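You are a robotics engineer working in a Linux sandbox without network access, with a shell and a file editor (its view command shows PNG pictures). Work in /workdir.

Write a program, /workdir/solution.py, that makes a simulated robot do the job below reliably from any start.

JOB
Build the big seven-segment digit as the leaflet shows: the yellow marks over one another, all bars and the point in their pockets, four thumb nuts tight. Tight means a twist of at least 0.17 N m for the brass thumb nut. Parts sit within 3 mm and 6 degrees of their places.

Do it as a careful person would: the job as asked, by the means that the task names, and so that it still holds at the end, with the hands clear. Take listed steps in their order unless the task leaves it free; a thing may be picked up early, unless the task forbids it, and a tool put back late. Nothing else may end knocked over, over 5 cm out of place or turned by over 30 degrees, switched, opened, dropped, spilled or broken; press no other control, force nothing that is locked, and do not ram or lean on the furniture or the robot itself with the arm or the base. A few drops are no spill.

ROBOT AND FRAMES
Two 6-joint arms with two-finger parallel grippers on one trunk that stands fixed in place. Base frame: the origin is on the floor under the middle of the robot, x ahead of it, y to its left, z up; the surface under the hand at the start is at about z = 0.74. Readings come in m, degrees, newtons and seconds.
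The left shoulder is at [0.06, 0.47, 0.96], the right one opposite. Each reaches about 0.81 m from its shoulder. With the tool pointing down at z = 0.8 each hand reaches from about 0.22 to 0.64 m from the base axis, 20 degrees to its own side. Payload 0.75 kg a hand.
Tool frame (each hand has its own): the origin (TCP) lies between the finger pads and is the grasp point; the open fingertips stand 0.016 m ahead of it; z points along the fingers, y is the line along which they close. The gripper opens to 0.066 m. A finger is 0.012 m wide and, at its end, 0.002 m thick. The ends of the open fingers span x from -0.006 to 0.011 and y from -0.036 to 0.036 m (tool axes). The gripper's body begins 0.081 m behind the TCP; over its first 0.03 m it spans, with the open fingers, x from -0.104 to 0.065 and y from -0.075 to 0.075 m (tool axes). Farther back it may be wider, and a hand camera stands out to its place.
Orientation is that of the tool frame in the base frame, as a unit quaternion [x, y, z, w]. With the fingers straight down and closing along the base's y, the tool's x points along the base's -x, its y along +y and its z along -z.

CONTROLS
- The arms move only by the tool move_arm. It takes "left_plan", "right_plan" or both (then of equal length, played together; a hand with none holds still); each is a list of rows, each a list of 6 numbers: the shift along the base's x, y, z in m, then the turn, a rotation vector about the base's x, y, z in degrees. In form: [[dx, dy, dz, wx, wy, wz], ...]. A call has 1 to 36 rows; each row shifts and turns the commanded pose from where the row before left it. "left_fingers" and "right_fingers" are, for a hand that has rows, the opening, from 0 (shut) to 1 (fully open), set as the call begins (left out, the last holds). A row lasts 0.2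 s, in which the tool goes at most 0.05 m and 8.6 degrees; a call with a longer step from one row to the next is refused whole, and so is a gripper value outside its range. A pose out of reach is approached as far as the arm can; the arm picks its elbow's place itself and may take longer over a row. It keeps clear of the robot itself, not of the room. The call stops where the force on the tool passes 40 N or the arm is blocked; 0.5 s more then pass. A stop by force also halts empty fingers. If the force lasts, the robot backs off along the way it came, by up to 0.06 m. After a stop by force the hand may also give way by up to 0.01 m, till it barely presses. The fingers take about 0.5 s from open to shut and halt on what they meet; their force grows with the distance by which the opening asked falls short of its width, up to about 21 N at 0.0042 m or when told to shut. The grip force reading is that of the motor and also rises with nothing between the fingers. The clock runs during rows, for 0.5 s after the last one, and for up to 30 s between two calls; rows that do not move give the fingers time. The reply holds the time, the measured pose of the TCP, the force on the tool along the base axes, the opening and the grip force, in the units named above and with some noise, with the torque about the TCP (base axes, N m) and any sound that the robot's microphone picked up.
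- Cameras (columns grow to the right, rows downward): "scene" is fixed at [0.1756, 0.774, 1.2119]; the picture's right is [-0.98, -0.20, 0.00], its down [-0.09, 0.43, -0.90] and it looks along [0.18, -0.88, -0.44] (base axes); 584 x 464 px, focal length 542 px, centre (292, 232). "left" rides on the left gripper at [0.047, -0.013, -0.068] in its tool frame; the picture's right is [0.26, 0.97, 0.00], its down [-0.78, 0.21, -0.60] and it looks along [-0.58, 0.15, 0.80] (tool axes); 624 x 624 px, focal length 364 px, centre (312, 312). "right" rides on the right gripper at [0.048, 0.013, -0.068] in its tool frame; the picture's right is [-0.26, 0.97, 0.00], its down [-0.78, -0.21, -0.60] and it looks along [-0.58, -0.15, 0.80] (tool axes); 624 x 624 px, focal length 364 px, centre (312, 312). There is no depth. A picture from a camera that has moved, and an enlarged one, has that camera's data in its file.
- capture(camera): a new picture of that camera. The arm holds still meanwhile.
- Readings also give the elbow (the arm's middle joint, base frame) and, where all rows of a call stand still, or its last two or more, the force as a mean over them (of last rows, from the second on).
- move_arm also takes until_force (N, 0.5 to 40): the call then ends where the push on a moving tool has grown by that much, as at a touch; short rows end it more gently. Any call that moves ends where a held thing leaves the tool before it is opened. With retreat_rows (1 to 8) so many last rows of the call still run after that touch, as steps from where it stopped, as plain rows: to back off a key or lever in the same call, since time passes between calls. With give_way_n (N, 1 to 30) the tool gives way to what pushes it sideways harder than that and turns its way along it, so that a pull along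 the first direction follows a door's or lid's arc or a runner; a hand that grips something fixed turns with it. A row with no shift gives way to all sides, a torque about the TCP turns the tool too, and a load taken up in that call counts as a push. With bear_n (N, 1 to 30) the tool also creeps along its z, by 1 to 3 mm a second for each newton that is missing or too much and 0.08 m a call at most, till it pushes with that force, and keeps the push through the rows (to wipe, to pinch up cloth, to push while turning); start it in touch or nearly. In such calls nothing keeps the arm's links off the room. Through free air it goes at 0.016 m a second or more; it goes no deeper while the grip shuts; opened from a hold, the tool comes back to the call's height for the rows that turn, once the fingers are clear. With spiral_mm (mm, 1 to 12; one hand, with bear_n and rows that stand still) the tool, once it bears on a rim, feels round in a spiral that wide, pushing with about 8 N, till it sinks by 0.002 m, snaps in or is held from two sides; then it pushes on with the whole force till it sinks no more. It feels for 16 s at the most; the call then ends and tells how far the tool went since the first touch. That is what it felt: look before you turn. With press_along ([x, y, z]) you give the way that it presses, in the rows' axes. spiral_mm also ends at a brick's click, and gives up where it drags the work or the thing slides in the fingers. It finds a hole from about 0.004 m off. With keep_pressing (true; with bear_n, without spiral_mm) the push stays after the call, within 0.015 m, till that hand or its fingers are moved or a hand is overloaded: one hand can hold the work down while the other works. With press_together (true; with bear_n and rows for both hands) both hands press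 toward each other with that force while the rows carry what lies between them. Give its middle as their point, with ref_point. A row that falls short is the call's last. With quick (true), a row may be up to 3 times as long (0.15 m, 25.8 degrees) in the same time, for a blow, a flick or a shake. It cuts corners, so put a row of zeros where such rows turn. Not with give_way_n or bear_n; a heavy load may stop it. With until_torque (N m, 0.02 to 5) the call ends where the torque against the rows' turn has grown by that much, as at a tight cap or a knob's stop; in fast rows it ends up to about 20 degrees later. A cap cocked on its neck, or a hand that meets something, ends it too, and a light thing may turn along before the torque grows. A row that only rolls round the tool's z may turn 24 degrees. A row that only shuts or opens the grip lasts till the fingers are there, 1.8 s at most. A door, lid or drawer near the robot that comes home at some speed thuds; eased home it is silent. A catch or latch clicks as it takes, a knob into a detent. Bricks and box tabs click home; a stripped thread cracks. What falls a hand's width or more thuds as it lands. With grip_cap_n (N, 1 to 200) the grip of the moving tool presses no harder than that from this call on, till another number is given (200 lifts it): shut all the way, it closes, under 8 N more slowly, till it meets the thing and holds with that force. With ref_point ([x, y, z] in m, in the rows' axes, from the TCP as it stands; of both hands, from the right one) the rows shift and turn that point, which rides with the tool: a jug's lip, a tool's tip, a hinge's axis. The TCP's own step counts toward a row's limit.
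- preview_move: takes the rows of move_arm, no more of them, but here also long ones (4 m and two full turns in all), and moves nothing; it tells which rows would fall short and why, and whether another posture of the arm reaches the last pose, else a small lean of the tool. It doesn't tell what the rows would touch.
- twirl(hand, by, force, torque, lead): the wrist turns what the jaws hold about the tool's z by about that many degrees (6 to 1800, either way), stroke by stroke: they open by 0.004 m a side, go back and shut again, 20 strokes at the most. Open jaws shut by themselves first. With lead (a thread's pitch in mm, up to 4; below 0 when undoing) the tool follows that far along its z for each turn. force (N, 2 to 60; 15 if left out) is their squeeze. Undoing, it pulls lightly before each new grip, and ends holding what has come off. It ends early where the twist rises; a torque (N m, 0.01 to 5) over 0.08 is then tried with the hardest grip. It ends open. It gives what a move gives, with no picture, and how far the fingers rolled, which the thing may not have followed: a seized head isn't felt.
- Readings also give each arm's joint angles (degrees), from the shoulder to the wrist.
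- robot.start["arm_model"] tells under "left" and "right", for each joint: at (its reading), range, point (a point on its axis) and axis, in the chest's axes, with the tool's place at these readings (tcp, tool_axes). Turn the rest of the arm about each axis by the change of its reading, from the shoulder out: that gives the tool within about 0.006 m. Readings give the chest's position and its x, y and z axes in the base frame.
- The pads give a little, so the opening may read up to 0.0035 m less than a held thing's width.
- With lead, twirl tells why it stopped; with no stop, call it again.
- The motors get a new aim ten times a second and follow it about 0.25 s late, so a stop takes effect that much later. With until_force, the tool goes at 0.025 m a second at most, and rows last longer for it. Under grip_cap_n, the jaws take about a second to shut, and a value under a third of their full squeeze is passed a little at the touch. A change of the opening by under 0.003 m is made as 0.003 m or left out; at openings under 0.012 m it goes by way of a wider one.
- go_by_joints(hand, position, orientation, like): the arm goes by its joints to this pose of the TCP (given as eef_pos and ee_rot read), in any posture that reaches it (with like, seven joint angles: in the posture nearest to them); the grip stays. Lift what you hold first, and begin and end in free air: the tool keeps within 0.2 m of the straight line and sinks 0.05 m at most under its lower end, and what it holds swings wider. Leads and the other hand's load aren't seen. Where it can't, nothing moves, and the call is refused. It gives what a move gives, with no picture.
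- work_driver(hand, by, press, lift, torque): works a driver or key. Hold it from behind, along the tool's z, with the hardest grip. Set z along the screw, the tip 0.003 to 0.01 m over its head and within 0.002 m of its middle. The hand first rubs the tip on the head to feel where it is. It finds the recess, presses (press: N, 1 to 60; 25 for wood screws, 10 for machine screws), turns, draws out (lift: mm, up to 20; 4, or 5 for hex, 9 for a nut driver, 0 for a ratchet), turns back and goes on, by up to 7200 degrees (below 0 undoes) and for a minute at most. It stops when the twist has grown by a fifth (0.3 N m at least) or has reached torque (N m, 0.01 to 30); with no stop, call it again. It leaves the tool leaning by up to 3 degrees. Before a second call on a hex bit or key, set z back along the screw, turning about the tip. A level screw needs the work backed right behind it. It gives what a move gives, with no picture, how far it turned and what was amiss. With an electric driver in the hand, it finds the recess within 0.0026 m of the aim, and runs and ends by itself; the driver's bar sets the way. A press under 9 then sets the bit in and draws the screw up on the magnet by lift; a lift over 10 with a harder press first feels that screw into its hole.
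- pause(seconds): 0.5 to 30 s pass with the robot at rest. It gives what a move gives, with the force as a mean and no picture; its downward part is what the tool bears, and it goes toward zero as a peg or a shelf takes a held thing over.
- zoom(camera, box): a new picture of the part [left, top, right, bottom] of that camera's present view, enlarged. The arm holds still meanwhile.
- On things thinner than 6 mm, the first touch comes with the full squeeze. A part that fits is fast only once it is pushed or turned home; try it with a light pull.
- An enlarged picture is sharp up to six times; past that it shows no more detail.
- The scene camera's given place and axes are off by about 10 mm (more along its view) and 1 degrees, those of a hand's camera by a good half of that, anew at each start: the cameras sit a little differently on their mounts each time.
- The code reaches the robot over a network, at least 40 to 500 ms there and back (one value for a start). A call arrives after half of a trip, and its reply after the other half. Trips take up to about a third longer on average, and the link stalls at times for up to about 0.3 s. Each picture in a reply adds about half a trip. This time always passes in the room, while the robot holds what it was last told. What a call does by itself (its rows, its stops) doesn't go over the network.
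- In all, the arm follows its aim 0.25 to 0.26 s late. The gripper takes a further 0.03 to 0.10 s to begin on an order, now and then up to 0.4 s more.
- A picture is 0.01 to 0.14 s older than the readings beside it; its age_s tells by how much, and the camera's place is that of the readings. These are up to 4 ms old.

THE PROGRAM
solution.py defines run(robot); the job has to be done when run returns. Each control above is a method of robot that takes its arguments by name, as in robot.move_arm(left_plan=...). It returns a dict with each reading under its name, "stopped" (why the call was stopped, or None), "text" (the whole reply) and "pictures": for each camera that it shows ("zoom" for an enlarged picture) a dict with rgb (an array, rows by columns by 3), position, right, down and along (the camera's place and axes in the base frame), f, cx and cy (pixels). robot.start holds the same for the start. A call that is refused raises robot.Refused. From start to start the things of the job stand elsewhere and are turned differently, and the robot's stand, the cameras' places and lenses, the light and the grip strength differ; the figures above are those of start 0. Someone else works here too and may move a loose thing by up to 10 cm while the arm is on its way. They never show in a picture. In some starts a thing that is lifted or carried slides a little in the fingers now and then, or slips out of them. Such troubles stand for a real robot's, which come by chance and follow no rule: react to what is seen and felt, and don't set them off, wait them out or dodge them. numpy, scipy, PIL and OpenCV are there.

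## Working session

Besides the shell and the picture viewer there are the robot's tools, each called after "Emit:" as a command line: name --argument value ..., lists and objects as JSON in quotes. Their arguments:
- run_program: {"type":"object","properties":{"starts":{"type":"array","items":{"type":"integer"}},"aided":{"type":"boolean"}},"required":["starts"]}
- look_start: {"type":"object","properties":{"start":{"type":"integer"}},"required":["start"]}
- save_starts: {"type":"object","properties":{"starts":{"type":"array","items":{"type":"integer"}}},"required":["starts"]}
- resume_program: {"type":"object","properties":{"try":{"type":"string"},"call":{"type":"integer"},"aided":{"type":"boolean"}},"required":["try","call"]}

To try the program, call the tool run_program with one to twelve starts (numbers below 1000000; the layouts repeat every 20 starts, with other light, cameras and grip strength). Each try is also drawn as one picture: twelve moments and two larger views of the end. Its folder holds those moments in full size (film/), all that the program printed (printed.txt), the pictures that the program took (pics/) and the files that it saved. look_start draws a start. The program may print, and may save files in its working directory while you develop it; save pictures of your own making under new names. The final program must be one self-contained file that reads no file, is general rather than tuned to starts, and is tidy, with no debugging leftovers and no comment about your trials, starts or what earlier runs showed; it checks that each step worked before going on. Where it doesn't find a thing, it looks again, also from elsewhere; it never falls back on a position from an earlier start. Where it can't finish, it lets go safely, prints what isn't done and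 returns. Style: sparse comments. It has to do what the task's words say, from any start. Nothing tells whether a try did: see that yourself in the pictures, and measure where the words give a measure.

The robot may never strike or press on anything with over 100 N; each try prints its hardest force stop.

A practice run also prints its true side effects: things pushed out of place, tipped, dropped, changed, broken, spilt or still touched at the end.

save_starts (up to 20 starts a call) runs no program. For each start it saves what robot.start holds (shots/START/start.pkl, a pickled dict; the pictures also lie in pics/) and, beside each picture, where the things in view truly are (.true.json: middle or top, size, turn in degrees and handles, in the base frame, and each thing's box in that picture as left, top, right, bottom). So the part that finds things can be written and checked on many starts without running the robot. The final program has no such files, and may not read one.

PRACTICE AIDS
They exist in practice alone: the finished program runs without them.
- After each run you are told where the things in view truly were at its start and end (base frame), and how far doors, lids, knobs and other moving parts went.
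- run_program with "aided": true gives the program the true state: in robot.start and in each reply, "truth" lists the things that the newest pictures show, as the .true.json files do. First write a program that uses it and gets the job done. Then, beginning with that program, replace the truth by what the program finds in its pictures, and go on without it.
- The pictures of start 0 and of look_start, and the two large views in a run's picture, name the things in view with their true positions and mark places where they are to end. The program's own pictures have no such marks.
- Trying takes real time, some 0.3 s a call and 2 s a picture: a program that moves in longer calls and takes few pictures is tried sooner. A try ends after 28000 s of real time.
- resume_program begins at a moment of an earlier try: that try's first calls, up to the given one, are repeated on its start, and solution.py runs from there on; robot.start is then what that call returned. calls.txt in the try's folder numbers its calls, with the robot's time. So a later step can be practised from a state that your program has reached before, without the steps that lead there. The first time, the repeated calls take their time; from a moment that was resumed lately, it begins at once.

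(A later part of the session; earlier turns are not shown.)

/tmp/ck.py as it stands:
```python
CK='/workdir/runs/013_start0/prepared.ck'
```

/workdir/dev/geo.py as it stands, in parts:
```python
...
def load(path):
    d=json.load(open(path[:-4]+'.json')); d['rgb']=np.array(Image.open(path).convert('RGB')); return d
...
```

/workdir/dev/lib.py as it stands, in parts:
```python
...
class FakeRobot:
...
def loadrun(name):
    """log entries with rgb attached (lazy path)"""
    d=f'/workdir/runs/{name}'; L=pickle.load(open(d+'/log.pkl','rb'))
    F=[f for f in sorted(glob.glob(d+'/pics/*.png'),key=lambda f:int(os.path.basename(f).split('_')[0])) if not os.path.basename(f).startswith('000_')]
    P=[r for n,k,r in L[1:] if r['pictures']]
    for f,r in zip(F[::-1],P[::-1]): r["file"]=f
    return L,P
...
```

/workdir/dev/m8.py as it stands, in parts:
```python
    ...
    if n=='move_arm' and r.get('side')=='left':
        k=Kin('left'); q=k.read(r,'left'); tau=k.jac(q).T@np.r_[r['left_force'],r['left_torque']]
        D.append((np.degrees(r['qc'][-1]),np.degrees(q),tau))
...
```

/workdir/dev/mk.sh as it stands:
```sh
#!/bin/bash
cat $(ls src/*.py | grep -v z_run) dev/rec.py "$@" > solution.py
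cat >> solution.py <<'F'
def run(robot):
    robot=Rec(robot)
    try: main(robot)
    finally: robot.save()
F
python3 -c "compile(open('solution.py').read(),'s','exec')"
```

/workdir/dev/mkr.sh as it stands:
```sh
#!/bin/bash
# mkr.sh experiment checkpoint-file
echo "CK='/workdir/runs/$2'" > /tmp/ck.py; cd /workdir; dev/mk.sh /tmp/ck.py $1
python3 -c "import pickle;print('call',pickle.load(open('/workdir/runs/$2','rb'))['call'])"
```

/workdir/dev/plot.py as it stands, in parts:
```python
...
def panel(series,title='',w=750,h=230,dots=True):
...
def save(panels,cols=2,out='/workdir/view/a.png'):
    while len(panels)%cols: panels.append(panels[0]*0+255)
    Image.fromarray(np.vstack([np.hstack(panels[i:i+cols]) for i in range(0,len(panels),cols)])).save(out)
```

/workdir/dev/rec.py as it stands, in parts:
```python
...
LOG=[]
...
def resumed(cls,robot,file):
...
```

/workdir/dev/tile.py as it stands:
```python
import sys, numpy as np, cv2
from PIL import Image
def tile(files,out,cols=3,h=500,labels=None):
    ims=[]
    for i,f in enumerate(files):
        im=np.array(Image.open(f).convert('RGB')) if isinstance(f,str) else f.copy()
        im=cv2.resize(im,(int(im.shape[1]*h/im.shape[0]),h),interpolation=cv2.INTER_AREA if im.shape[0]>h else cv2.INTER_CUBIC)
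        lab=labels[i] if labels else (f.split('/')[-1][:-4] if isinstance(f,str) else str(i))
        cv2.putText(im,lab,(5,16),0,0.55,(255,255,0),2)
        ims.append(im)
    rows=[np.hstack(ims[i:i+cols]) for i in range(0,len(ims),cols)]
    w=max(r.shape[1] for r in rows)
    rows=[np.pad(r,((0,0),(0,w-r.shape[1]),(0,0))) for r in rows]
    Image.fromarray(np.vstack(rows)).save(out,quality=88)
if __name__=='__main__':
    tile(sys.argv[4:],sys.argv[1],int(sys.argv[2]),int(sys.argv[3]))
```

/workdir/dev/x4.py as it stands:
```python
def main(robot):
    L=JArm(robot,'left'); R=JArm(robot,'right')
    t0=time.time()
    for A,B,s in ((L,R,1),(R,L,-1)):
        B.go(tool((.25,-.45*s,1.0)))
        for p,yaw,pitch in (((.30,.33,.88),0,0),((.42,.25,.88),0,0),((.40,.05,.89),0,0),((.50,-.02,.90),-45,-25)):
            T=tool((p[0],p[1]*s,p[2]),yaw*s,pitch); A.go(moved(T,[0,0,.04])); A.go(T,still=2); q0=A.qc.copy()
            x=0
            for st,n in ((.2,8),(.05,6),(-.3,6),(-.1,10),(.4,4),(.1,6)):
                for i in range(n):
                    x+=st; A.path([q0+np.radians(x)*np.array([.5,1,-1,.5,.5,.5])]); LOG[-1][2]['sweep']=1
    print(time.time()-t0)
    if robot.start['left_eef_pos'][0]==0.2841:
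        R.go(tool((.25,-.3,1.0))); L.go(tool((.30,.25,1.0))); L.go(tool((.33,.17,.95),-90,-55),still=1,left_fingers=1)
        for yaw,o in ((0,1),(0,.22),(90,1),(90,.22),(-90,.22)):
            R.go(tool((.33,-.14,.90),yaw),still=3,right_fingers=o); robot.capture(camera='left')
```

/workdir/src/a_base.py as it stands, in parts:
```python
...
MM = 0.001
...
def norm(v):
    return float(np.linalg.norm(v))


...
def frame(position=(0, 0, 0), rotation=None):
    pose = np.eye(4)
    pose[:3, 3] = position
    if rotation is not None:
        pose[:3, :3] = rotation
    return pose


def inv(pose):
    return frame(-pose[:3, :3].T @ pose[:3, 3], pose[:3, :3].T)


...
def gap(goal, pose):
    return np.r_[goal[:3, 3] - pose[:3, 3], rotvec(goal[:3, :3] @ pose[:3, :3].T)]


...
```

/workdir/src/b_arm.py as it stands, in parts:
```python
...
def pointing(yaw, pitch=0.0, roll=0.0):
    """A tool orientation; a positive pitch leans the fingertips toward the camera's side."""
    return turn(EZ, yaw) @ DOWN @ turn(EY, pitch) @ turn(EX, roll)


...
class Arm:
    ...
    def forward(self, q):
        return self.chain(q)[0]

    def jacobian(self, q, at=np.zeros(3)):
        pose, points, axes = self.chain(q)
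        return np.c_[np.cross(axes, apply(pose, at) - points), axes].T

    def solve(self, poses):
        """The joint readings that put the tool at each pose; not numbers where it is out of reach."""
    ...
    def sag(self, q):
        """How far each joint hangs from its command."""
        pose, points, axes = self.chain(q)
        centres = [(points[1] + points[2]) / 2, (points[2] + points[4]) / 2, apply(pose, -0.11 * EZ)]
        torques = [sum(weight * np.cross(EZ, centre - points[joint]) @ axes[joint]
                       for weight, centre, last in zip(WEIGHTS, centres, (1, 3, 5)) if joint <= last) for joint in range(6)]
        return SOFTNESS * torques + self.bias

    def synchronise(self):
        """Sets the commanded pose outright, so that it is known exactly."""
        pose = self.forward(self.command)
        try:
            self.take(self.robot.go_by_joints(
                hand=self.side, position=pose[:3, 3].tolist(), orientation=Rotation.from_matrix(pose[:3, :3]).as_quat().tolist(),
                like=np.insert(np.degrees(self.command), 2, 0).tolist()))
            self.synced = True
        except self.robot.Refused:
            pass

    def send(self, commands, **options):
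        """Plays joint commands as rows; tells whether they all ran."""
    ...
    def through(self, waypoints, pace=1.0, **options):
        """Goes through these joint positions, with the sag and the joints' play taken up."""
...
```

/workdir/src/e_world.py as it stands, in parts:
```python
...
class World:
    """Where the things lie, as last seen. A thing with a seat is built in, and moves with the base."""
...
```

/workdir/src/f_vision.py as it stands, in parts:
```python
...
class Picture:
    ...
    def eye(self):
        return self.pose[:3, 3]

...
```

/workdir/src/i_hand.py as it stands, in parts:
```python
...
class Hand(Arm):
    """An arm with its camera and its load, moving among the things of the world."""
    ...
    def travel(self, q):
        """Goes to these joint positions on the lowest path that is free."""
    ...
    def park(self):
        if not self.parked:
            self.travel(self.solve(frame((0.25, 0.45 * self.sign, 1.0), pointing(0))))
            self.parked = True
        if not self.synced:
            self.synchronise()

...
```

```bash
cd /workdir/dev && cat > m18.py <<'E'
from lib import *
name=sys.argv[1]
L,P=loadrun(name); rb=FakeRobot(L[0][2]); A={s:Hand(rb,s,World()) for s in ('left','right')}
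prev=None
for i in range(int(sys.argv[2]),int(sys.argv[3])):
    n,k,r=L[i]
    if 'c' not in r: continue
    s=r['side']; a=A[s]; tau=a.jacobian(r['q']).T@np.r_[r[s+'_force'],r[s+'_torque']]
    if prev is not None: print(i,len(k[s+'_plan']),'q',np.degrees(r['q'])[[1,2,4]].round(0),'dc',np.degrees(r['c']-prev['c'])[[1,2,4]].round(2),'dq',np.degrees(r['q']-prev['q'])[[1,2,4]].round(2),'lag',np.degrees(r['q']-r['c']-a.sag(r['q']))[[1,2,4]].round(2),'tau',tau[[1,2,4]].round(2), round(r['time']-prev['time'],2))
    prev=r
E
python3 m18.py 017_start3 108 141; python3 m18.py 017_start11 161 175
```

```text
109 36 q [47. 55. 40.] dc [ 11.92 -38.3    1.8 ] dq [ 10.89 -38.49   2.42] lag [-0.61 -0.04  0.54] tau [0.48 1.78 1.29] 7.9
110 5 q [52. 52. 39.] dc [ 4.91 -1.83  0.12] dq [ 4.96 -2.22 -0.2 ] lag [-0.59 -0.42  0.23] tau [-0.05  0.41  0.38] 1.7
112 1 q [53. 53. 38.] dc [ 0.58  1.21 -1.23] dq [ 0.65  0.54 -0.88] lag [-0.52 -1.09  0.57] tau [-0.76 -0.41 -0.07] 1.1
113 1 q [53. 53. 38.] dc [ 0.48  0.23 -0.82] dq [ 0.46  0.4  -0.7 ] lag [-0.54 -0.92  0.7 ] tau [-0.4   0.03  0.13] 1.0
114 1 q [54. 53. 38.] dc [ 0.58 -0.92  0.14] dq [ 0.78 -0.6   0.32] lag [-0.35 -0.6   0.88] tau [-0.06  0.97  0.81] 0.8
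115 1 q [54. 53. 38.] dc [ 0.46 -0.6   0.3 ] dq [ 0.15  0.01 -0.21] lag [-0.66  0.01  0.37] tau [-0.36  1.14  1.05] 0.9
116 1 q [54. 53. 38.] dc [ 0.12  0.01 -0.03] dq [ 0.13 -0.07 -0.14] lag [-0.65 -0.07  0.26] tau [-0.1   1.16  0.97] 0.9
117 1 q [54. 52. 39.] dc [-1.3  -0.07  0.21] dq [ 0.06 -0.66  0.83] lag [ 0.71 -0.66  0.88] tau [1.16 0.88 0.35] 0.8
118 1 q [54. 52. 39.] dc [ 0.03 -0.66  0.75] dq [-0.03 -0.29  0.41] lag [ 0.64 -0.29  0.54] tau [1.1  0.83 0.31] 0.9
119 1 q [54. 53. 37.] dc [ 1.35  2.16 -1.99] dq [ 0.32  0.83 -1.57] lag [-0.39 -1.62  0.96] tau [-1.07 -0.85 -0.33] 0.9
120 1 q [54. 52. 38.] dc [-1.09 -1.62  0.88] dq [ 0.05 -0.65  0.87] lag [ 0.75 -0.65  0.95] tau [1.71 1.59 0.72] 0.8
121 1 q [54. 53. 37.] dc [-0.72  1.73 -1.38] dq [-0.36  1.23 -1.41] lag [ 1.12 -1.15  0.91] tau [ 0.   -1.62 -1.26] 1.0
122 1 q [54. 53. 37.] dc [ 0.43 -1.15  0.65] dq [-0.01 -0.31  0.5 ] lag [ 0.68 -0.31  0.77] tau [0.65 0.59 0.24] 0.9
123 1 q [54. 53. 38.] dc [-0.   -0.31  0.47] dq [-0.02 -0.11  0.19] lag [ 0.66 -0.11  0.49] tau [1.3  1.11 0.48] 0.8
124 1 q [54. 53. 38.] dc [-0.02 -0.11  0.28] dq [-0.05  0.02  0.01] lag [0.62 0.02 0.21] tau [1.81 1.35 0.51] 0.9
125 1 q [54. 52. 38.] dc [-0.05  0.02  0.18] dq [ 0.01 -0.31  0.59] lag [ 0.69 -0.31  0.63] tau [1.15 1.04 0.44] 0.9
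126 1 q [54. 52. 38.] dc [ 1.35 -0.31  0.27] dq [ 0.06 -0.31 -0.01] lag [-0.6  -0.31  0.35] tau [-0.18  0.86  0.75] 0.9
127 1 q [54. 51. 40.] dc [-1.33 -0.31  0.65] dq [ 0.19 -0.69  1.34] lag [ 0.92 -0.69  1.04] tau [1.9  1.46 0.57] 0.9
128 1 q [55. 52. 37.] dc [ 1.59  1.99 -2.07] dq [ 0.24  1.   -2.13] lag [-0.42 -1.68  0.97] tau [-1.99 -0.85 -0.03] 0.9
129 1 q [55. 52. 38.] dc [-1.15 -1.68  0.99] dq [ 0.03 -0.83  1.02] lag [ 0.76 -0.83  1.  ] tau [0.93 0.94 0.45] 0.9
130 1 q [54. 53. 37.] dc [-0.88  1.82 -1.37] dq [-0.28  1.22 -1.21] lag [ 1.36 -1.43  1.16] tau [ 0.43 -1.31 -1.12] 0.9
131 1 q [54. 53. 37.] dc [ 0.66 -1.43  0.79] dq [-0.01 -0.1   0.32] lag [ 0.68 -0.1   0.69] tau [2.14 1.68 0.66] 0.8
132 1 q [54. 53. 38.] dc [ 0.03 -0.1   0.22] dq [-0.04 -0.17  0.1 ] lag [ 0.62 -0.17  0.56] tau [1.36 1.06 0.42] 0.9
133 1 q [54. 53. 38.] dc [-0.08 -0.17  0.41] dq [-0.01 -0.01  0.  ] lag [ 0.68 -0.01  0.15] tau [ 0.98  0.34 -0.05] 0.9
134 1 q [54. 52. 38.] dc [-0.02 -0.01  0.25] dq [ 0.01 -0.43  0.79] lag [ 0.71 -0.43  0.69] tau [1.43 1.42 0.68] 0.8
135 1 q [54. 52. 38.] dc [ 0.71 -0.43  0.51] dq [ 0.01 -0.09  0.1 ] lag [ 0.01 -0.09  0.29] tau [0.97 0.82 0.35] 1.0
136 1 q [54. 54. 37.] dc [ 0.67  2.2  -1.94] dq [-0.06  1.62 -1.77] lag [-0.71 -0.66  0.46] tau [-1.22 -1.25 -0.6 ] 0.8
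137 1 q [54. 54. 37.] dc [ 0.04 -0.66 -0.3 ] dq [ 0.03 -0.01 -0.04] lag [-0.72 -0.01  0.71] tau [-0.38  0.94  0.87] 1.0
138 1 q [54. 54. 36.] dc [ 0.07 -0.01  0.  ] dq [ 0.11  0.   -0.19] lag [-0.69  0.    0.51] tau [0.46 1.61 1.16] 0.9
139 1 q [54. 54. 36.] dc [ 0.12  0.   -0.08] dq [ 0.01 -0.01 -0.01] lag [-0.8  -0.01  0.59] tau [0.46 1.55 1.1 ] 0.8
140 1 q [54. 54. 36.] dc [ 0.07 -0.01  0.02] dq [ 0.15 -0.02 -0.29] lag [-0.71 -0.02  0.28] tau [-0.35  0.37  0.43] 1.0
162 23 q [47. 54. 72.] dc [ 12.04 -25.33  10.31] dq [ 12.64 -26.13  10.99] lag [ 0.13 -1.2   1.15] tau [0.56 1.87 1.48] 5.4
164 1 q [47. 56. 69.] dc [-1.04  2.68 -2.3 ] dq [ 0.03  2.43 -2.79] lag [ 1.21 -1.45  0.66] tau [-0.38 -1.71 -1.38] 1.5
165 1 q [47. 57. 67.] dc [ 0.22  0.87 -1.43] dq [-0.01  1.1  -1.5 ] lag [ 0.98 -1.22  0.58] tau [-0.47 -1.63 -1.25] 1.1
166 1 q [47. 56. 68.] dc [ 0.98 -1.22  0.75] dq [-0.02 -0.82  1.  ] lag [-0.02 -0.83  0.84] tau [0.52 1.76 1.33] 1.0
167 1 q [47. 56. 69.] dc [-0.02 -0.83  0.98] dq [ 0.02 -0.5   0.56] lag [ 0.02 -0.5   0.42] tau [0.62 1.71 1.27] 1.1
168 1 q [47. 57. 68.] dc [-1.45  1.61 -0.93] dq [-0.04  0.9  -0.57] lag [ 1.43 -1.21  0.78] tau [-0.37 -2.13 -1.77] 1.1
169 1 q [48. 57. 68.] dc [ 2.44 -1.21  0.17] dq [ 0.45  0.01 -0.6 ] lag [-0.57  0.01  0.01] tau [-0.22  0.75  0.82] 1.1
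170 1 q [48. 56. 68.] dc [-0.57  0.01  0.18] dq [ 0.11 -0.78  0.78] lag [ 0.11 -0.78  0.61] tau [0.71 1.94 1.46] 1.0
171 1 q [48. 56. 69.] dc [ 0.11 -0.78  0.88] dq [-0.02 -0.23  0.51] lag [-0.02 -0.23  0.24] tau [1.44 2.04 1.19] 1.1
172 1 q [48. 57. 67.] dc [ 0.58  2.42 -2.02] dq [ 0.29  1.58 -1.72] lag [-0.3  -1.06  0.53] tau [-1.27 -0.82 -0.16] 1.1
173 1 q [49. 57. 67.] dc [ 0.5  -1.06 -0.03] dq [ 0.6  -0.33 -0.04] lag [-0.2  -0.33  0.53] tau [0.75 2.31 1.78] 1.1
174 1 q [49. 59. 64.] dc [-0.2   3.09 -3.98] dq [-0.2   2.07 -2.82] lag [-0.19 -1.36  1.69] tau [-5.59 -2.54  0.35] 1.0
```

```bash
cd /workdir/dev && cat > m19.py <<'E'
from lib import *
name=sys.argv[1]
L,P=loadrun(name); rb=FakeRobot(L[0][2]); A={s:Hand(rb,s,World()) for s in ('left','right')}
prev=None
for i,(n,k,r) in enumerate(L):
    if n=='go_by_joints': print(i,'SYNC',k['hand'])
    if 'c' not in r or r['side']!='left': continue
    s=r['side']; a=A[s]; lag=r['q']-r['c']-a.sag(r['q'])
    if prev is not None and len(k[s+'_plan'])>1:
        d=r['q']-prev['q']; res=lag+np.radians([.22,.7,.45,0.08,0.05,.28])*np.clip(d/np.radians(.3),-1,1)
        print(i,len(k[s+'_plan']),'F' if 'left_fingers' in k else ' ',np.degrees(r['q']).round(0),'res',np.degrees(res).round(1),'xyz',(a.jacobian(r['q'])@res*np.repeat([1e3,57.3],3)).round(0),r['left_force'],r['left_torque'], 'X' if 'short' in r['text'] else '')
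    prev=r
E
python3 m19.py 017_start3; python3 - <<'E'
import pickle
L=pickle.load(open('/workdir/runs/017_start3/log.pkl','rb'))
for i in (1,107,108,109): print(L[i][2]['text'][:700]); print()
E
```

```text
1 SYNC left
2 SYNC right
6 6   [  36.   46.   49.   21.   70. -148.] res [ 0.   0.1 -0.4 -0.   0.4  0.3] xyz [-0. -1.  1.  0.  0.  0.] [-5.3, 3.8, 0.7] [0.01, 0.07, 0.05] 
8 33   [  56.   16.  108.  -45.   33. -144.] res [-0.1 -0.2  0.3  0.1 -0.2  0. ] xyz [-0.  1. -0. -0.  0.  0.] [2.6, -4.5, -1.3] [0.03, 0.01, 0.05] 
10 18   [  31.   19.   97.   17.   43. -130.] res [ 0.1 -0.   0.4  0.1 -0.4 -0.2] xyz [-1. -0. -2.  0. -0. -0.] [-4.6, 1.4, 0.2] [0.01, -0.07, 0.0] 
12 24   [ 53.  21.  94. -25.  52. -24.] res [-0.2 -0.1  0.4 -0.  -0.1 -0.3] xyz [ 0.  2. -2.  0.  0. -0.] [-1.6, 4.3, -0.3] [-0.05, -0.04, -0.09] 
14 23   [43. 41. 53. -0. 86. 12.] res [ 0.1 -0.3  0.5  0.1 -0.2 -0.1] xyz [-1.  0.  0. -0.  0. -0.] [-6.6, 5.3, -1.4] [0.02, -0.06, -0.05] 
16 36   [ 40.  12. 114.  17.  18. 118.] res [ 0.1  0.   0.1  0.3  0.1 -0.5] xyz [-1. -0. -1.  0.  0. -0.] [4.0, -2.4, -0.7] [0.04, 0.01, -0.1] 
17 2   [ 39.  11. 116.  17.  16. 121.] res [-0.1 -0.2  0.3  0.7 -0.1 -0.4] xyz [-1.  1. -0. -0.  0.  0.] [4.3, -1.5, -2.2] [0.06, 0.01, -0.02] 
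19 30   [ 58.  37.  66. -14.  56. 124.] res [-0.  -0.   0.2  0.  -0.1  0.4] xyz [ 0.  0. -1. -0.  0.  0.] [-3.2, 5.1, -0.5] [-0.05, -0.06, 0.03] 
21 19   [ 30.  51.  47.  38.  73. 135.] res [ 0.  -0.3  0.4 -0.2 -0.2  0.1] xyz [-0.  1.  0.  0. -0.  0.] [-7.8, 4.5, 0.1] [-0.02, -0.11, -0.03] 
23 27   [ 20.  46.  45.  12. 118.  21.] res [ 0.1  0.4 -0.8  0.1  0.4  0.3] xyz [ 1. -1.  0.  0. -0.  0.] [0.4, 0.0, -2.2] [-0.03, -0.07, 0.06] 
25 13   [ 16.  47.  36.  11. 101.  76.] res [ 0.   0.5 -1.   0.2  0.7 -0.2] xyz [ 0. -1.  1. -0.  0. -0.] [-9.1, 2.0, -1.1] [0.02, 0.0, -0.08] 
27 13   [  8.  41.  51.   9. 109.  23.] res [ 0.3  0.3 -0.5  0.2  0.6  0.4] xyz [-1. -3.  0.  0.  0.  0.] [3.0, -0.3, -0.7] [-0.02, -0.01, 0.08] 
29 36   [  6. -17. 115.   3.  87.   9.] res [ 0.1 -0.1 -0.1  0.1 -0.1  0.2] xyz [ 1. -1.  1. -0. -0.  0.] [3.1, 0.3, 1.2] [-0.01, 0.02, 0.08] 
30 10   [  6. -32. 131.   1.  82.   6.] res [ 0.1 -0.2 -0.1 -0.1  0.2  0.4] xyz [-0. -0.  1.  0. -0.  0.] [2.5, -1.5, 2.0] [0.0, 0.04, 0.05] 
56 31   [13. 29. 99. 34. 48. 53.] res [ 0.   0.2 -0.3  0.1  0.2  0.2] xyz [ 1. -1. -0. -0.  0.  0.] [-1.7, 0.6, 0.3] [0.04, 0.06, -0.05] 
58 23   [ 26.  36.  83.   1.  63. 145.] res [-0.1  0.  -0.2 -0.   0.3  0.1] xyz [0. 1. 1. 0. 0. 0.] [-4.6, 3.0, 0.5] [-0.05, -0.02, -0.05] 
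60 2 F [ 26.  36.  83.   1.  63. 145.] res [ 0.  -0.  -0.2  0.1  0.2  0. ] xyz [ 0. -1.  1. -0.  0.  0.] [1.5, -0.2, -0.4] [0.0, 0.02, -0.01] 
69 2 F [ 26.  41.  84.   1.  56. 144.] res [-0.   0.1  0.1  0.  -0.1  0. ] xyz [-0.  0. -1.  0.  0.  0.] [0.1, -0.3, 0.4] [0.0, -0.04, -0.06] 
70 8   [ 26.  36.  83.   1.  63. 144.] res [-0.   0.1 -0.3  0.   0.3 -0.1] xyz [ 1. -0.  0.  0.  0. -0.] [0.5, -0.2, -3.2] [0.0, -0.02, -0.04] 
71 31   [ 53.  49.  50.   1.  83. 142.] res [-0.1 -0.4  0.4  0.1 -0.2 -0. ] xyz [ 0.  1.  2. -0. -0.  0.] [-5.0, 5.8, -0.5] [-0.04, -0.01, 0.07] 
91 2 F [ 53.  55.  54.   1.  72. 142.] res [-0.   0.1 -0.1 -0.2  0.1  0. ] xyz [ 0.  1. -0.  0. -0. -0.] [1.5, -0.9, 0.1] [0.0, 0.03, -0.04] 
92 11   [ 53.  50.  49.   1.  82. 142.] res [-0.1  0.3 -0.4  0.1  0.4  0. ] xyz [ 0.  0. -1.  0.  0.  0.] [-0.6, -0.3, -2.1] [0.01, -0.04, -0.02] 
93 18   [14. 50. 55. 11. 79. 71.] res [-0.2 -0.6  1.6  0.  -0.9 -0.1] xyz [-3.  2. -3.  0.  0.  0.] [3.2, -1.5, 0.7] [0.04, 0.05, 0.06] 
95 2 F [14. 50. 55. 11. 79. 71.] res [ 0.  -0.   0.7 -0.  -0.3 -0.2] xyz [-2.  1. -3.  0.  0. -0.] [6.2, -1.1, -0.9] [0.01, -0.03, 0.02] 
96 36   [ 10.  34.  88.  48.  43. -72.] res [ 0.3 -0.1  0.2 -0.2  0.   0.5] xyz [-2. -2. -1.  0.  0.  0.] [6.4, -1.4, -2.4] [0.01, 0.04, -0.02] 
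97 7   [ 10.  36.  92.  52.  38. -89.] res [-0.  -0.2  0.5 -0.  -0.1 -0. ] xyz [-2.  1. -1.  0.  0.  0.] [-1.1, 0.0, 1.4] [-0.02, 0.0, -0.02] 
99 2 F [ 10.  36.  92.  52.  38. -89.] res [-0.   0.3 -0.1  0.2 -0.1 -0. ] xyz [ 0.  0. -2. -0.  0.  0.] [3.2, -1.0, -1.2] [-0.02, 0.02, 0.01] 
107 2 F [ 10.  42.  93.  61.  34. -98.] res [ 0.   0.  -0.1  0.2  0.1  0.6] xyz [ 0. -1.  0. -0.  0.  1.] [2.2, -0.6, 0.7] [0.0, 0.04, -0.01] 
108 8   [ 10.  36.  93.  53.  37. -87.] res [ 0.  -0.   0.6 -0.4  0.1  1. ] xyz [-4.  1. -4.  0.  1.  0.] [1.4, -0.9, -3.0] [0.0, 0.02, 0.01] 
109 36   [ 38.  47.  55.   9.  40. -13.] res [ 0.   0.1 -0.5 -0.1  0.6 -0.1] xyz [-0. -0.  1.  0.  0. -0.] [-6.8, 4.7, -0.1] [0.05, -0.07, -0.06] 
110 5   [40. 52. 52.  6. 39. -9.] res [ 0.3  0.1 -0.9 -0.2  0.2  0.2] xyz [ 0. -4.  4. -0. -0. -0.] [-1.8, 1.5, 0.5] [0.07, 0.03, 0.01] 
148 6   [40. 54. 52.  5. 38. -8.] res [ 0.1  0.6 -1.1 -0.3  1.   0.3] xyz [ 0. -1. -2.  0.  0.  0.] [-0.4, 0.7, -2.9] [-0.02, -0.09, -0.03] 
time: 0.8
left_eef_pos: [0.2763, 0.0869, 1.0789]
left_ee_rot: [0.002, 1.0, 0.007, -0.005]
left_force: [1.3, -1.4, 0.7]
left_torque: [-0.01, -0.07, -0.02]
left_gripper_width: 0.066
left_grasp_force: 0.1
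left_joint angles: [60.5, 17.7, 0.0, 62.5, 0.2, 100.8, 60.2]
left_elbow: [0.1329, 0.341, 1.228]
right_eef_pos: [0.3685, -0.1963, 1.0348]
right_ee_rot: [-0.003, 1.0, -0.006, -0.007]
right_force: [2.6, 1.7, 0.8]
right_torque: [-0.02, 0.05, 0.01]
right_gripper_width: 0.066
right_grasp_force: 0.1
right_joint angles: [41.6, 11.1, 0.0, 80.5, 0.0, 89.5, 41.3]
right_elbow: [0.1468, -0.3929, 1.2432]
chest position: [0.0, 0.0001, 0.9599]
chest axes: [[1.0, 0.0, 0.0], [0.0, 1.0, 0.0], [0.0, 0.0, 1.0]]

time: 259.6
left_eef_pos: [0.5722, 0.2838, 0.7732]
left_ee_rot: [0.459, 0.824, -0.173, 0.283]
left_force: [2.2, -0.6, 0.7]
left_torque: [0.0, 0.04, -0.01]
left_gripper_width: 0.0139
left_grasp_force: 28.4
left_joint angles: [9.7, 42.3, 0.0, 92.8, 60.8, 33.7, -97.6]
left_elbow: [0.302, 0.4281, 1.142]
right_eef_pos: [0.2376, -0.4515, 0.9981]
right_ee_rot: [0.014, 1.0, 0.003, -0.006]
right_force: [-0.2, -1.0, -0.6]
right_torque: [-0.01, -0.01, -0.05]
right_gripper_width: 0.066
right_grasp_force: 0.1
right_joint angles: [5.5, -33.4, 0.0, 132.1, 0.4, 82.0, 7.0]
right_elbow: [-0.055, -0.4811, 1.243]
left joints allow a turn about the tool's z of: [70.0, -270.0]
chest position: [0.0, 0.0001, 0.9599

time: 261.9
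left_eef_pos: [0.5714, 0.284, 0.8218]
left_ee_rot: [0.452, 0.829, -0.175, 0.279]
left_force: [1.4, -0.9, -3.0]
left_torque: [0.0, 0.02, 0.01]
left_gripper_width: 0.0139
left_grasp_force: 28.6
left_joint angles: [9.7, 36.0, 0.0, 93.1, 53.2, 37.2, -87.5]
left_elbow: [0.281, 0.4322, 1.1681]
right_eef_pos: [0.2376, -0.4515, 0.9981]
right_ee_rot: [0.014, 1.0, 0.003, -0.006]
right_force: [0.2, -1.1, 0.6]
right_torque: [-0.03, -0.02, -0.03]
right_gripper_width: 0.066
right_grasp_force: 0.1
right_joint angles: [5.5, -33.4, 0.0, 132.1, 0.4, 82.0, 7.0]
right_elbow: [-0.055, -0.4811, 1.243]
left joints allow a turn about the tool's z of: [80.0, -260.0]
chest position: [0.0, 0.0001, 0.9599]


time: 269.8
left_eef_pos: [0.5841, 0.0369, 0.9076]
left_ee_rot: [0.371, 0.865, -0.135, 0.311]
left_force: [-6.8, 4.7, -0.1]
left_torque: [0.05, -0.07, -0.06]
left_gripper_width: 0.0139
left_grasp_force: 29.0
left_joint angles: [37.9, 46.9, 0.0, 54.6, 8.9, 39.6, -13.5]
left_elbow: [0.2651, 0.31, 1.1211]
right_eef_pos: [0.2376, -0.4515, 0.9981]
right_ee_rot: [0.014, 1.0, 0.003, -0.006]
right_force: [0.1, 0.2, -0.4]
right_torque: [0.03, 0.02, -0.05]
right_gripper_width: 0.066
right_grasp_force: 0.0
right_joint angles: [5.5, -33.4, 0.0, 132.1, 0.4, 82.0, 7.0]
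right_elbow: [-0.055, -0.4811, 1.243]
left joints allow a turn about the tool's z of: [160.0, -180.0]
chest position: [0.0, 0.0001, 0.9599
```

```bash
cd /workdir/dev && cat > m20.py <<'E'
from lib import *
X=[];Y=[];M=[]
for name in sys.argv[1:]:
    L,P=loadrun(name); rb=FakeRobot(L[0][2]); A={s:Hand(rb,s,World()) for s in ('left','right')}
    for i,(n,k,r) in enumerate(L):
        if 'c' not in r: continue
        s=r['side']; a=A[s]; F=np.array(r[s+'_force'])
        if abs(F[2])>3.5 or r.get('phase')=='feel': continue
        lag=np.degrees(r['q']-r['c']-a.sag(r['q'])); J=a.jacobian(r['q'])
        X.append((J,lag,F,np.array(r[s+'_torque']),r['q'],len(k[s+'_plan'])))
def fit(model,label):
    A_=np.concatenate([model(*x) for x in X]); y=np.concatenate([x[2] for x in X])
    k=np.linalg.lstsq(A_,y,rcond=None)[0]; print(label,k.round(2),'rms',(A_@k-y).std().round(2),'of',y.std().round(2)); return (A_@k-y).reshape(-1,3)
fit(lambda J,l,*_:np.linalg.pinv(J[:3].T)*l,'pinv3')
fit(lambda J,l,*_:np.linalg.inv(J.T)[:3]*l,'inv6')
for lam in (.01,.03,.05,.1): fit(lambda J,l,*_:(np.linalg.inv(J@J.T+lam**2*np.eye(6))@J)[:3]*l,f'dls{lam}')
fit(lambda J,l,*_:np.linalg.inv(J[:3,:3].T)*l[:3],'first3')
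T=np.array([(J.T@np.r_[F,t]) for J,l,F,t,*_ in X]); Lg=np.array([x[1] for x in X]); q3=np.degrees([x[4][2] for x in X]); n=np.array([x[5] for x in X])
from plot import *
save([panel([(Lg[m,j],T[m,j],0) for m in ((q3<65)&(n==1),(q3>=65)&(n==1),n>1)],f'J{j+1} tau vs lag',h=330) for j in (0,1,2,4)])
E
python3 m20.py 017_start0 017_start3 017_start7 017_start11
```

```text
pinv3 [ 0.48  0.99  2.8   0.75  2.86 -0.  ] rms 1.78 of 2.7
inv6 [ 0.29  0.79  0.52 -0.13 -1.4   0.1 ] rms 1.74 of 2.7
dls0.01 [ 0.29  0.8   0.53 -0.13 -1.4   0.1 ] rms 1.74 of 2.7
dls0.03 [ 0.3   0.88  0.57 -0.13 -1.44  0.1 ] rms 1.75 of 2.7
dls0.05 [ 0.32  1.    0.63 -0.14 -1.47  0.1 ] rms 1.79 of 2.7
dls0.1 [ 0.4   1.35  0.84 -0.24 -1.38  0.09] rms 1.93 of 2.7
first3 [0.28 0.95 0.29] rms 2.18 of 2.7
```

View /workdir/view/a.png

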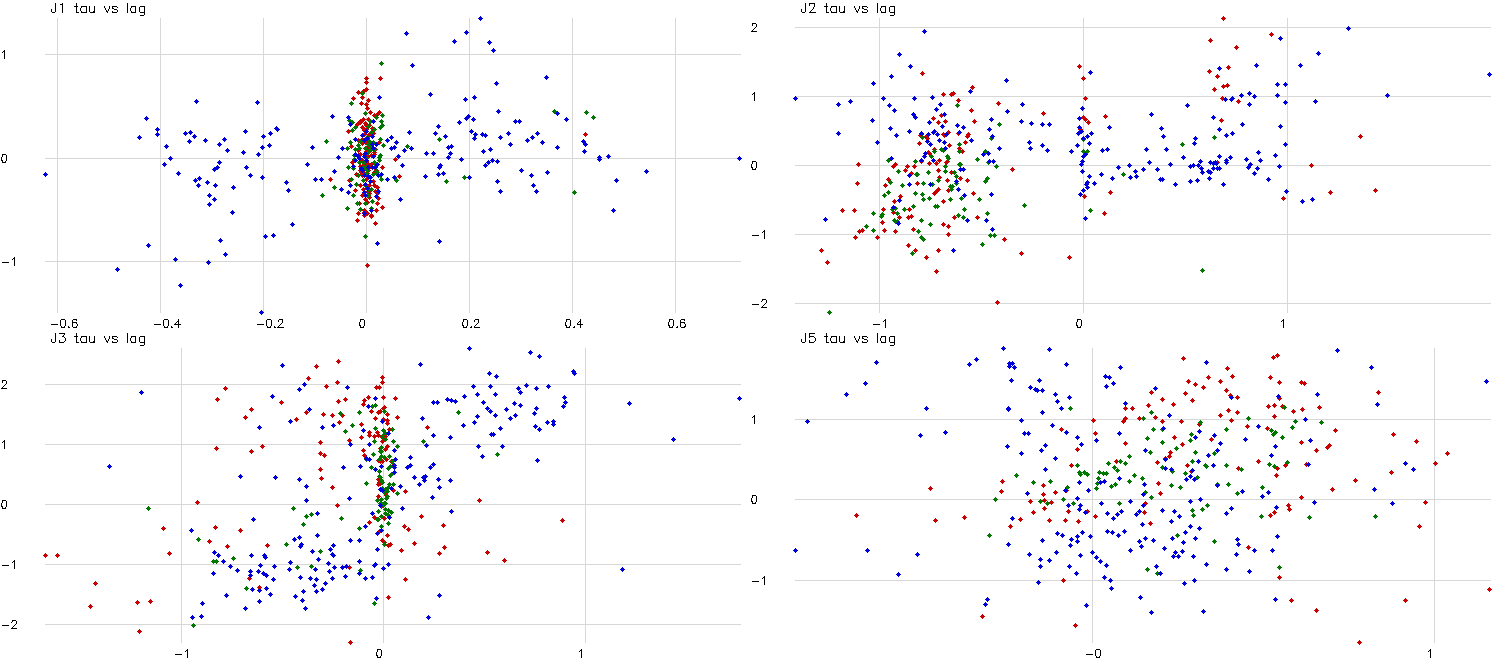

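```bash
cd /workdir && cat > dev/x13.py <<'E'
def main(robot):
    job=resumed(Carrier,robot,CK); h=job.hands[0]
    L=pickle.load(open('/workdir/runs/017_start3/log.pkl','rb')); h.command=L[113][2]['c']; h.q=L[113][2]['q']; h.bias[:]=0
    def probe(label,n=10):
        c0=h.command.copy(); R=[]
        for i in range(n):
            h.send([c0+np.radians([0,0,0,0,0,0])]); R.append(np.degrees(h.q-h.command-h.sag(h.q)))
        R=np.array(R); print(label,R.mean(0),R.std(0),R[:,4])
    def wiggle(label):
        c0=h.command.copy(); R=[]
        for s in (1,-1,1,-1):
            d=s*np.radians([1.5,-1.5,2.5,1,1,1])*(1 if s>0 else 0.6)
            h.send([c0+d*.5,c0+d,c0+d]); R.append(np.degrees(h.q-h.command-h.sag(h.q)))
        h.send([c0]); R=np.array(R); print(label,'centre',R.mean(0),'band',(R[1::2].mean(0)-R[::2].mean(0))/2)
    probe('before')
    h.send([h.command-np.radians([0,3,0,0,0,0])]*2)
    wiggle('before'); wiggle('before')
    h.synchronise(); probe('after'); wiggle('after'); wiggle('after')
    for k in range(3):
        c0=h.command.copy(); q=h.solve(frame((.4,.3,.9),pointing(90*k-90))); h.through([q]); h.through([c0+h.sag(c0)]); h.send([c0]); wiggle('trip'); probe('trip',6)
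E
dev/mkr.sh dev/x13.py 017_start3/prepared.ck
```

```text
call 54
```

Emit:
resume_program --try "017_start3" --call 113 --aided true

```text
start 3: the program ran to its end; ended at 397 s after 84 calls; force stops 0; side effects: bd spacer is still touched; picture: runs/018_start3/film.png
truly, at the start (base frame, m): green lamp board middle [0.485, 0.125, 0.765], turned -90.0 degrees; black reflector middle [0.485, -0.185, 0.759], turned -90.0 degrees; red decimal point middle [0.573, -0.393, 0.76], turned 62.0 degrees; red segment bar middle [0.395, -0.295, 0.76], turned -90.0 degrees; red segment bar middle [0.398, -0.383, 0.76], turned -54.0 degrees; red segment bar middle [0.447, -0.295, 0.76], turned -90.0 degrees; red segment bar middle [0.442, -0.384, 0.76], turned -87.0 degrees; red segment bar middle [0.499, -0.295, 0.76], turned -90.0 degrees; red segment bar middle [0.499, -0.37, 0.76], turned -90.0 degrees; red segment bar middle [0.567, -0.3, 0.76], turned -74.0 degrees; white spacer middle [0.491, 0.252, 0.759], turned -47.0 degrees; white spacer middle [0.447, 0.278, 0.759], turned 3.0 degrees; white spacer middle [0.403, 0.337, 0.759], turned -86.0 degrees; white spacer middle [0.572, 0.28, 0.759], turned -56.0 degrees; brass thumb nut middle [0.449, 0.342, 0.756], turned 27.0 degrees; brass thumb nut middle [0.549, 0.358, 0.751], turned 147.0 degrees
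truly, at the end (base frame, m): green lamp board middle [0.485, 0.125, 0.765], turned -90.0 degrees; black reflector middle [0.485, -0.185, 0.759], turned -90.0 degrees; red decimal point middle [0.573, -0.393, 0.76], turned 62.0 degrees; red segment bar middle [0.395, -0.295, 0.76], turned -90.0 degrees; red segment bar middle [0.398, -0.383, 0.76], turned -54.0 degrees; red segment bar middle [0.447, -0.295, 0.76], turned -90.0 degrees; red segment bar middle [0.442, -0.384, 0.76], turned -87.0 degrees; red segment bar middle [0.499, -0.295, 0.76], turned -90.0 degrees; red segment bar middle [0.499, -0.37, 0.76], turned -90.0 degrees; red segment bar middle [0.567, -0.3, 0.76], turned -74.0 degrees; white spacer middle [0.393, 0.018, 0.771], turned -72.0 degrees; white spacer middle [0.447, 0.278, 0.759], turned 3.0 degrees; white spacer middle [0.403, 0.337, 0.759], turned -86.0 degrees; white spacer middle [0.581, 0.016, 0.864], turned -42.0 degrees; brass thumb nut middle [0.549, 0.358, 0.751], turned 147.0 degrees; brass thumb nut middle [0.404, 0.239, 0.756], turned -157.0 degrees
before [ 0.03 -0.37 -0.94 -0.72  0.74  0.61] [0.02 0.04 0.02 0.01 0.03 0.02] [0.72 0.72 0.71 0.71 0.73 0.72 0.79 0.79 0.77 0.77]
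before centre [ 0.07  0.43 -0.67 -0.2   0.5   0.15] band [ 0.13 -0.79  0.22  0.18  0.34  0.2 ]
before centre [ 0.05  0.2  -0.45  0.02  0.54  0.1 ] band [ 0.14 -0.83  0.29  0.04  0.19  0.25]
after [-0.05  0.34 -0.31 -0.03  0.28 -0.1 ] [0.01 0.05 0.06 0.   0.01 0.  ] [0.29 0.27 0.27 0.28 0.28 0.29 0.26 0.26 0.28 0.28]
after centre [ 0.03  0.05  0.15 -0.11  0.    0.09] band [ 0.18 -0.82  0.36  0.06  0.08  0.27]
after centre [-0.05  0.21 -0.06 -0.09 -0.02  0.07] band [ 0.07 -0.81  0.33  0.31  0.23  0.04]
trip centre [-0.04 -0.    0.47 -0.01 -0.22 -0.07] band [ 0.11 -0.95  0.59  0.32 -0.02  0.12]
trip [-0.3  -0.11  0.67  0.17 -0.83 -0.5 ] [0.01 0.01 0.02 0.   0.01 0.  ] [-0.82 -0.82 -0.82 -0.82 -0.82 -0.84]
trip centre [ 0.07 -0.18  0.66 -0.09 -0.36  0.07] band [ 0.14 -0.85  0.4   0.09  0.15  0.26]
trip [-0.24 -0.3   0.64 -0.02 -0.82 -0.09] [0.02 0.01 0.04 0.01 0.02 0.01] [-0.82 -0.82 -0.84 -0.84 -0.8  -0.8 ]
trip centre [ 0.04  0.04  0.35 -0.06 -0.22  0.01] band [ 0.11 -0.93  0.56  0.17  0.05  0.05]
trip [-0.14 -0.1   0.06 -0.07 -0.62  0.19] [0.02 0.01 0.03 0.01 0.01 0.  ] [-0.6  -0.63 -0.63 -0.63 -0.6  -0.6 ]
```

```bash
cd /workdir && cat > dev/x14.py <<'E'
def main(robot):
    job=resumed(Carrier,robot,CK); h=job.hands[0]
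    for x in job.hands: x.park()
    h.travel(h.solve(frame((.5,.1,.93),pointing(0,20)))); h.synchronise()
    def lag(): return np.degrees(h.q-h.command-h.sag(h.q))
    def show(label,R):
        R=np.array(R); print(label,'sd',R.std(0),'dsd',np.diff(R,axis=0).std(0),'J5',R[:,4].round(1))
    for s,rows in ((.01,1),(.1,1),(.3,1),(1.,1),(.1,8)):
        R=[]; h.synchronise()
        for i in range(20):
            d=np.linalg.solve(h.jacobian(h.command),np.r_[0,0,s*MM*(-1)**i,0,0,0])
            h.send([h.command+d*(k+1) for k in range(rows)]); R.append(lag())
        show((s,rows),R)
    R=[]; t=LOG[-1][2]['time']
    for i in range(20):
        h.command=h.command+np.radians([0,0,0,.5,.5,0])*(-1)**(i//2); h.synchronise(); R.append(lag())
    show('joints',R); print(np.array(R)[:,3].round(1),(LOG[-1][2]['time']-t)/20)
E
dev/mkr.sh dev/x14.py 017_start3/prepared.ck
```

```text
call 54
```

Emit:
resume_program --try "017_start3" --call 54 --aided true

```text
start 3: the program crashed; ended at 182 s after 1 calls; force stops 0; side effects: none; picture: runs/019_start3/film.png
truly, at the start (base frame, m): green lamp board middle [0.485, 0.125, 0.765], turned -90.0 degrees; black reflector middle [0.485, -0.185, 0.759], turned -90.0 degrees; red decimal point middle [0.573, -0.393, 0.76], turned 62.0 degrees; red segment bar middle [0.395, -0.295, 0.76], turned -90.0 degrees; red segment bar middle [0.398, -0.383, 0.76], turned -54.0 degrees; red segment bar middle [0.447, -0.295, 0.76], turned -90.0 degrees; red segment bar middle [0.442, -0.384, 0.76], turned -87.0 degrees; red segment bar middle [0.499, -0.295, 0.76], turned -90.0 degrees; red segment bar middle [0.499, -0.37, 0.76], turned -90.0 degrees; red segment bar middle [0.567, -0.3, 0.76], turned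 -74.0 degrees; white spacer middle [0.491, 0.252, 0.759], turned -47.0 degrees; white spacer middle [0.447, 0.278, 0.759], turned 3.0 degrees; white spacer middle [0.403, 0.337, 0.759], turned -86.0 degrees; white spacer middle [0.572, 0.28, 0.759], turned -56.0 degrees; brass thumb nut middle [0.449, 0.342, 0.756], turned 27.0 degrees; brass thumb nut middle [0.549, 0.358, 0.751], turned 147.0 degrees
truly, at the end (base frame, m): green lamp board middle [0.485, 0.125, 0.765], turned -90.0 degrees; black reflector middle [0.485, -0.185, 0.759], turned -90.0 degrees; red decimal point middle [0.573, -0.393, 0.76], turned 62.0 degrees; red segment bar middle [0.395, -0.295, 0.76], turned -90.0 degrees; red segment bar middle [0.398, -0.383, 0.76], turned -54.0 degrees; red segment bar middle [0.447, -0.295, 0.76], turned -90.0 degrees; red segment bar middle [0.442, -0.384, 0.76], turned -87.0 degrees; red segment bar middle [0.499, -0.295, 0.76], turned -90.0 degrees; red segment bar middle [0.499, -0.37, 0.76], turned -90.0 degrees; red segment bar middle [0.567, -0.3, 0.76], turned -74.0 degrees; white spacer middle [0.491, 0.252, 0.759], turned -47.0 degrees; white spacer middle [0.447, 0.278, 0.759], turned 3.0 degrees; white spacer middle [0.403, 0.337, 0.759], turned -86.0 degrees; white spacer middle [0.572, 0.28, 0.759], turned -56.0 degrees; brass thumb nut middle [0.449, 0.342, 0.756], turned 27.0 degrees; brass thumb nut middle [0.549, 0.358, 0.751], turned 147.0 degrees
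Traceback (most recent call last):
  File "solution.py", line 1438, in run
    try: main(robot)
         ~~~~^^^^^^^
  File "solution.py", line 1422, in main
    h.travel(h.solve(frame((.5,.1,.93),pointing(0,20)))); h.synchronise()
    ~~~~~~~~^^^^^^^^^^^^^^^^^^^^^^^^^^^^^^^^^^^^^^^^^^^^
  File "solution.py", line 970, in travel
    least = min(room(self.pose_at(between)) for a, b in itertools.pairwise(path)
  File "solution.py", line 971, in <genexpr>
    for between in np.linspace(a, b, 2 + int(np.abs(b - a) @ (40, 40, 30, 15, 15, 9))))
                                         ~~~^^^^^^^^^^^^^^^^^^^^^^^^^^^^^^^^^^^^^^^^^
ValueError: cannot convert float NaN to integer
```

```bash
cd /workdir && sed -i 's/frame((.5,.1,.93),pointing(0,20))/frame((.42,.12,.91),pointing(0,0))/' dev/x14.py && dev/mkr.sh dev/x14.py 017_start3/prepared.ck
```

```text
call 54
```

Emit:
resume_program --try "017_start3" --call 54 --aided true

```text
start 3: the program ran to its end; ended at 330 s after 129 calls; force stops 0; side effects: none; picture: runs/020_start3/film.png
truly, at the start (base frame, m): green lamp board middle [0.485, 0.125, 0.765], turned -90.0 degrees; black reflector middle [0.485, -0.185, 0.759], turned -90.0 degrees; red decimal point middle [0.573, -0.393, 0.76], turned 62.0 degrees; red segment bar middle [0.395, -0.295, 0.76], turned -90.0 degrees; red segment bar middle [0.398, -0.383, 0.76], turned -54.0 degrees; red segment bar middle [0.447, -0.295, 0.76], turned -90.0 degrees; red segment bar middle [0.442, -0.384, 0.76], turned -87.0 degrees; red segment bar middle [0.499, -0.295, 0.76], turned -90.0 degrees; red segment bar middle [0.499, -0.37, 0.76], turned -90.0 degrees; red segment bar middle [0.567, -0.3, 0.76], turned -74.0 degrees; white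 spacer middle [0.491, 0.252, 0.759], turned -47.0 degrees; white spacer middle [0.447, 0.278, 0.759], turned 3.0 degrees; white spacer middle [0.403, 0.337, 0.759], turned -86.0 degrees; white spacer middle [0.572, 0.28, 0.759], turned -56.0 degrees; brass thumb nut middle [0.449, 0.342, 0.756], turned 27.0 degrees; brass thumb nut middle [0.549, 0.358, 0.751], turned 147.0 degrees
truly, at the end (base frame, m): green lamp board middle [0.485, 0.125, 0.765], turned -90.0 degrees; black reflector middle [0.485, -0.185, 0.759], turned -90.0 degrees; red decimal point middle [0.573, -0.393, 0.76], turned 62.0 degrees; red segment bar middle [0.395, -0.295, 0.76], turned -90.0 degrees; red segment bar middle [0.398, -0.383, 0.76], turned -54.0 degrees; red segment bar middle [0.447, -0.295, 0.76], turned -90.0 degrees; red segment bar middle [0.442, -0.384, 0.76], turned -87.0 degrees; red segment bar middle [0.499, -0.295, 0.76], turned -90.0 degrees; red segment bar middle [0.499, -0.37, 0.76], turned -90.0 degrees; red segment bar middle [0.567, -0.3, 0.76], turned -74.0 degrees; white spacer middle [0.572, 0.28, 0.759], turned -56.0 degrees; brass thumb nut middle [0.449, 0.342, 0.756], turned 27.0 degrees; brass thumb nut middle [0.549, 0.358, 0.751], turned 147.0 degrees; brass thumb nut middle [0.362, 0.256, 0.756], turned -93.0 degrees; digit base middle [0.485, -0.03, 0.783], turned -90.0 degrees; digit kit board middle [0.485, -0.03, 0.748], turned -90.0 degrees
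(0.01, 1) sd [0.04 0.04 0.06 0.01 0.04 0.04] dsd [0.01 0.01 0.02 0.01 0.01 0.02] J5 [0.2 0.2 0.2 0.2 0.2 0.2 0.2 0.2 0.2 0.2 0.1 0.1 0.1 0.1 0.1 0.1 0.1 0.1 0.1 0.1]
(0.1, 1) sd [0.02 0.04 0.06 0.01 0.03 0.03] dsd [0.01 0.01 0.02 0.02 0.03 0.02] J5 [0.1 0.1 0.1 0.2 0.2 0.2 0.1 0.1 0.1 0.1 0.1 0.1 0.1 0.1 0.1 0.2 0.2 0.2 0.2 0.2]
(0.3, 1) sd [0.01 0.03 0.05 0.01 0.04 0.  ] dsd [0.   0.02 0.04 0.   0.06 0.  ] J5 [0.1 0.2 0.1 0.2 0.1 0.2 0.1 0.2 0.1 0.2 0.1 0.2 0.2 0.2 0.2 0.2 0.2 0.2 0.2 0.2]
(1.0, 1) sd [0.01 0.03 0.06 0.02 0.07 0.01] dsd [0.01 0.06 0.11 0.02 0.13 0.  ] J5 [0.1 0.2 0.  0.2 0.  0.2 0.1 0.2 0.1 0.2 0.1 0.3 0.1 0.3 0.1 0.2 0.  0.2 0.  0.2]
(0.1, 8) sd [0.01 0.02 0.06 0.01 0.08 0.03] dsd [0.01 0.04 0.09 0.01 0.11 0.02] J5 [0.1 0.2 0.2 0.3 0.1 0.3 0.1 0.3 0.1 0.1 0.2 0.3 0.2 0.1 0.  0.2 0.1 0.1 0.2 0.3]
joints sd [0.01 0.02 0.04 0.21 0.16 0.02] dsd [0.01 0.02 0.02 0.25 0.18 0.02] J5 [ 0.2  0.2  0.2  0.2  0.   0.1  0.1 -0.  -0.2 -0.   0.1 -0.1 -0.4  0.  -0.   0.  -0.2 -0.3  0.1  0. ]
[-0.4 -0.3 -0.   0.2 -0.4 -0.1  0.3 -0.  -0.  -0.   0.3 -0.  -0.  -0.1  0.2  0.4 -0.  -0.   0.3  0.3] 0.8699999999999989
```

```bash
cd /workdir && cat > dev/x14.py <<'E'
def main(robot):
    job=resumed(Carrier,robot,CK); h=job.hands[0]
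    for x in job.hands: x.park()
    h.travel(h.solve(frame((.42,.12,.91),pointing(0,0)))); h.synchronise()
    def lag(): return np.degrees(h.q-h.command-h.sag(h.q))
    def show(label,R):
        R=np.array(R); print(label,'mean',R.mean(0),'sd',R.std(0),'dsd',np.diff(R,axis=0).std(0),'J5',R[:,4].round(1))
    d=np.radians([1,1.6,-1.6,.8,.8,1])
    size=gap(h.forward(h.command+d),h.forward(h.command))*np.repeat([1e3,57.3],3); print(size,norm(size[:3]),norm(size[3:]))
    for n in (18,12,8,5,3,1):
        R=[]; h.synchronise(); c=h.command.copy(); t0=time.time()
        for i in range(12):
            h.send([c-d*(k+1)/n for k in range(n)]+[c-d+d*(k+1)/n for k in range(n)]); R.append(lag())
        show((n,round(time.time()-t0)),R)
    for w in (.1,.3,1,3):
        R=[]; h.synchronise(); c=h.command.copy(); n=int(max(1,round(1.8/w))); d=np.radians([0,0,0,0,0,n*w])
        for i in range(12):
            h.send([c-d*(k+1)/n for k in range(n)]+[c-d+d*(k+1)/n for k in range(n)]); R.append(lag())
        show(('roll',w),R)
E
dev/mkr.sh dev/x14.py 017_start3/prepared.ck
```

```text
call 54
```

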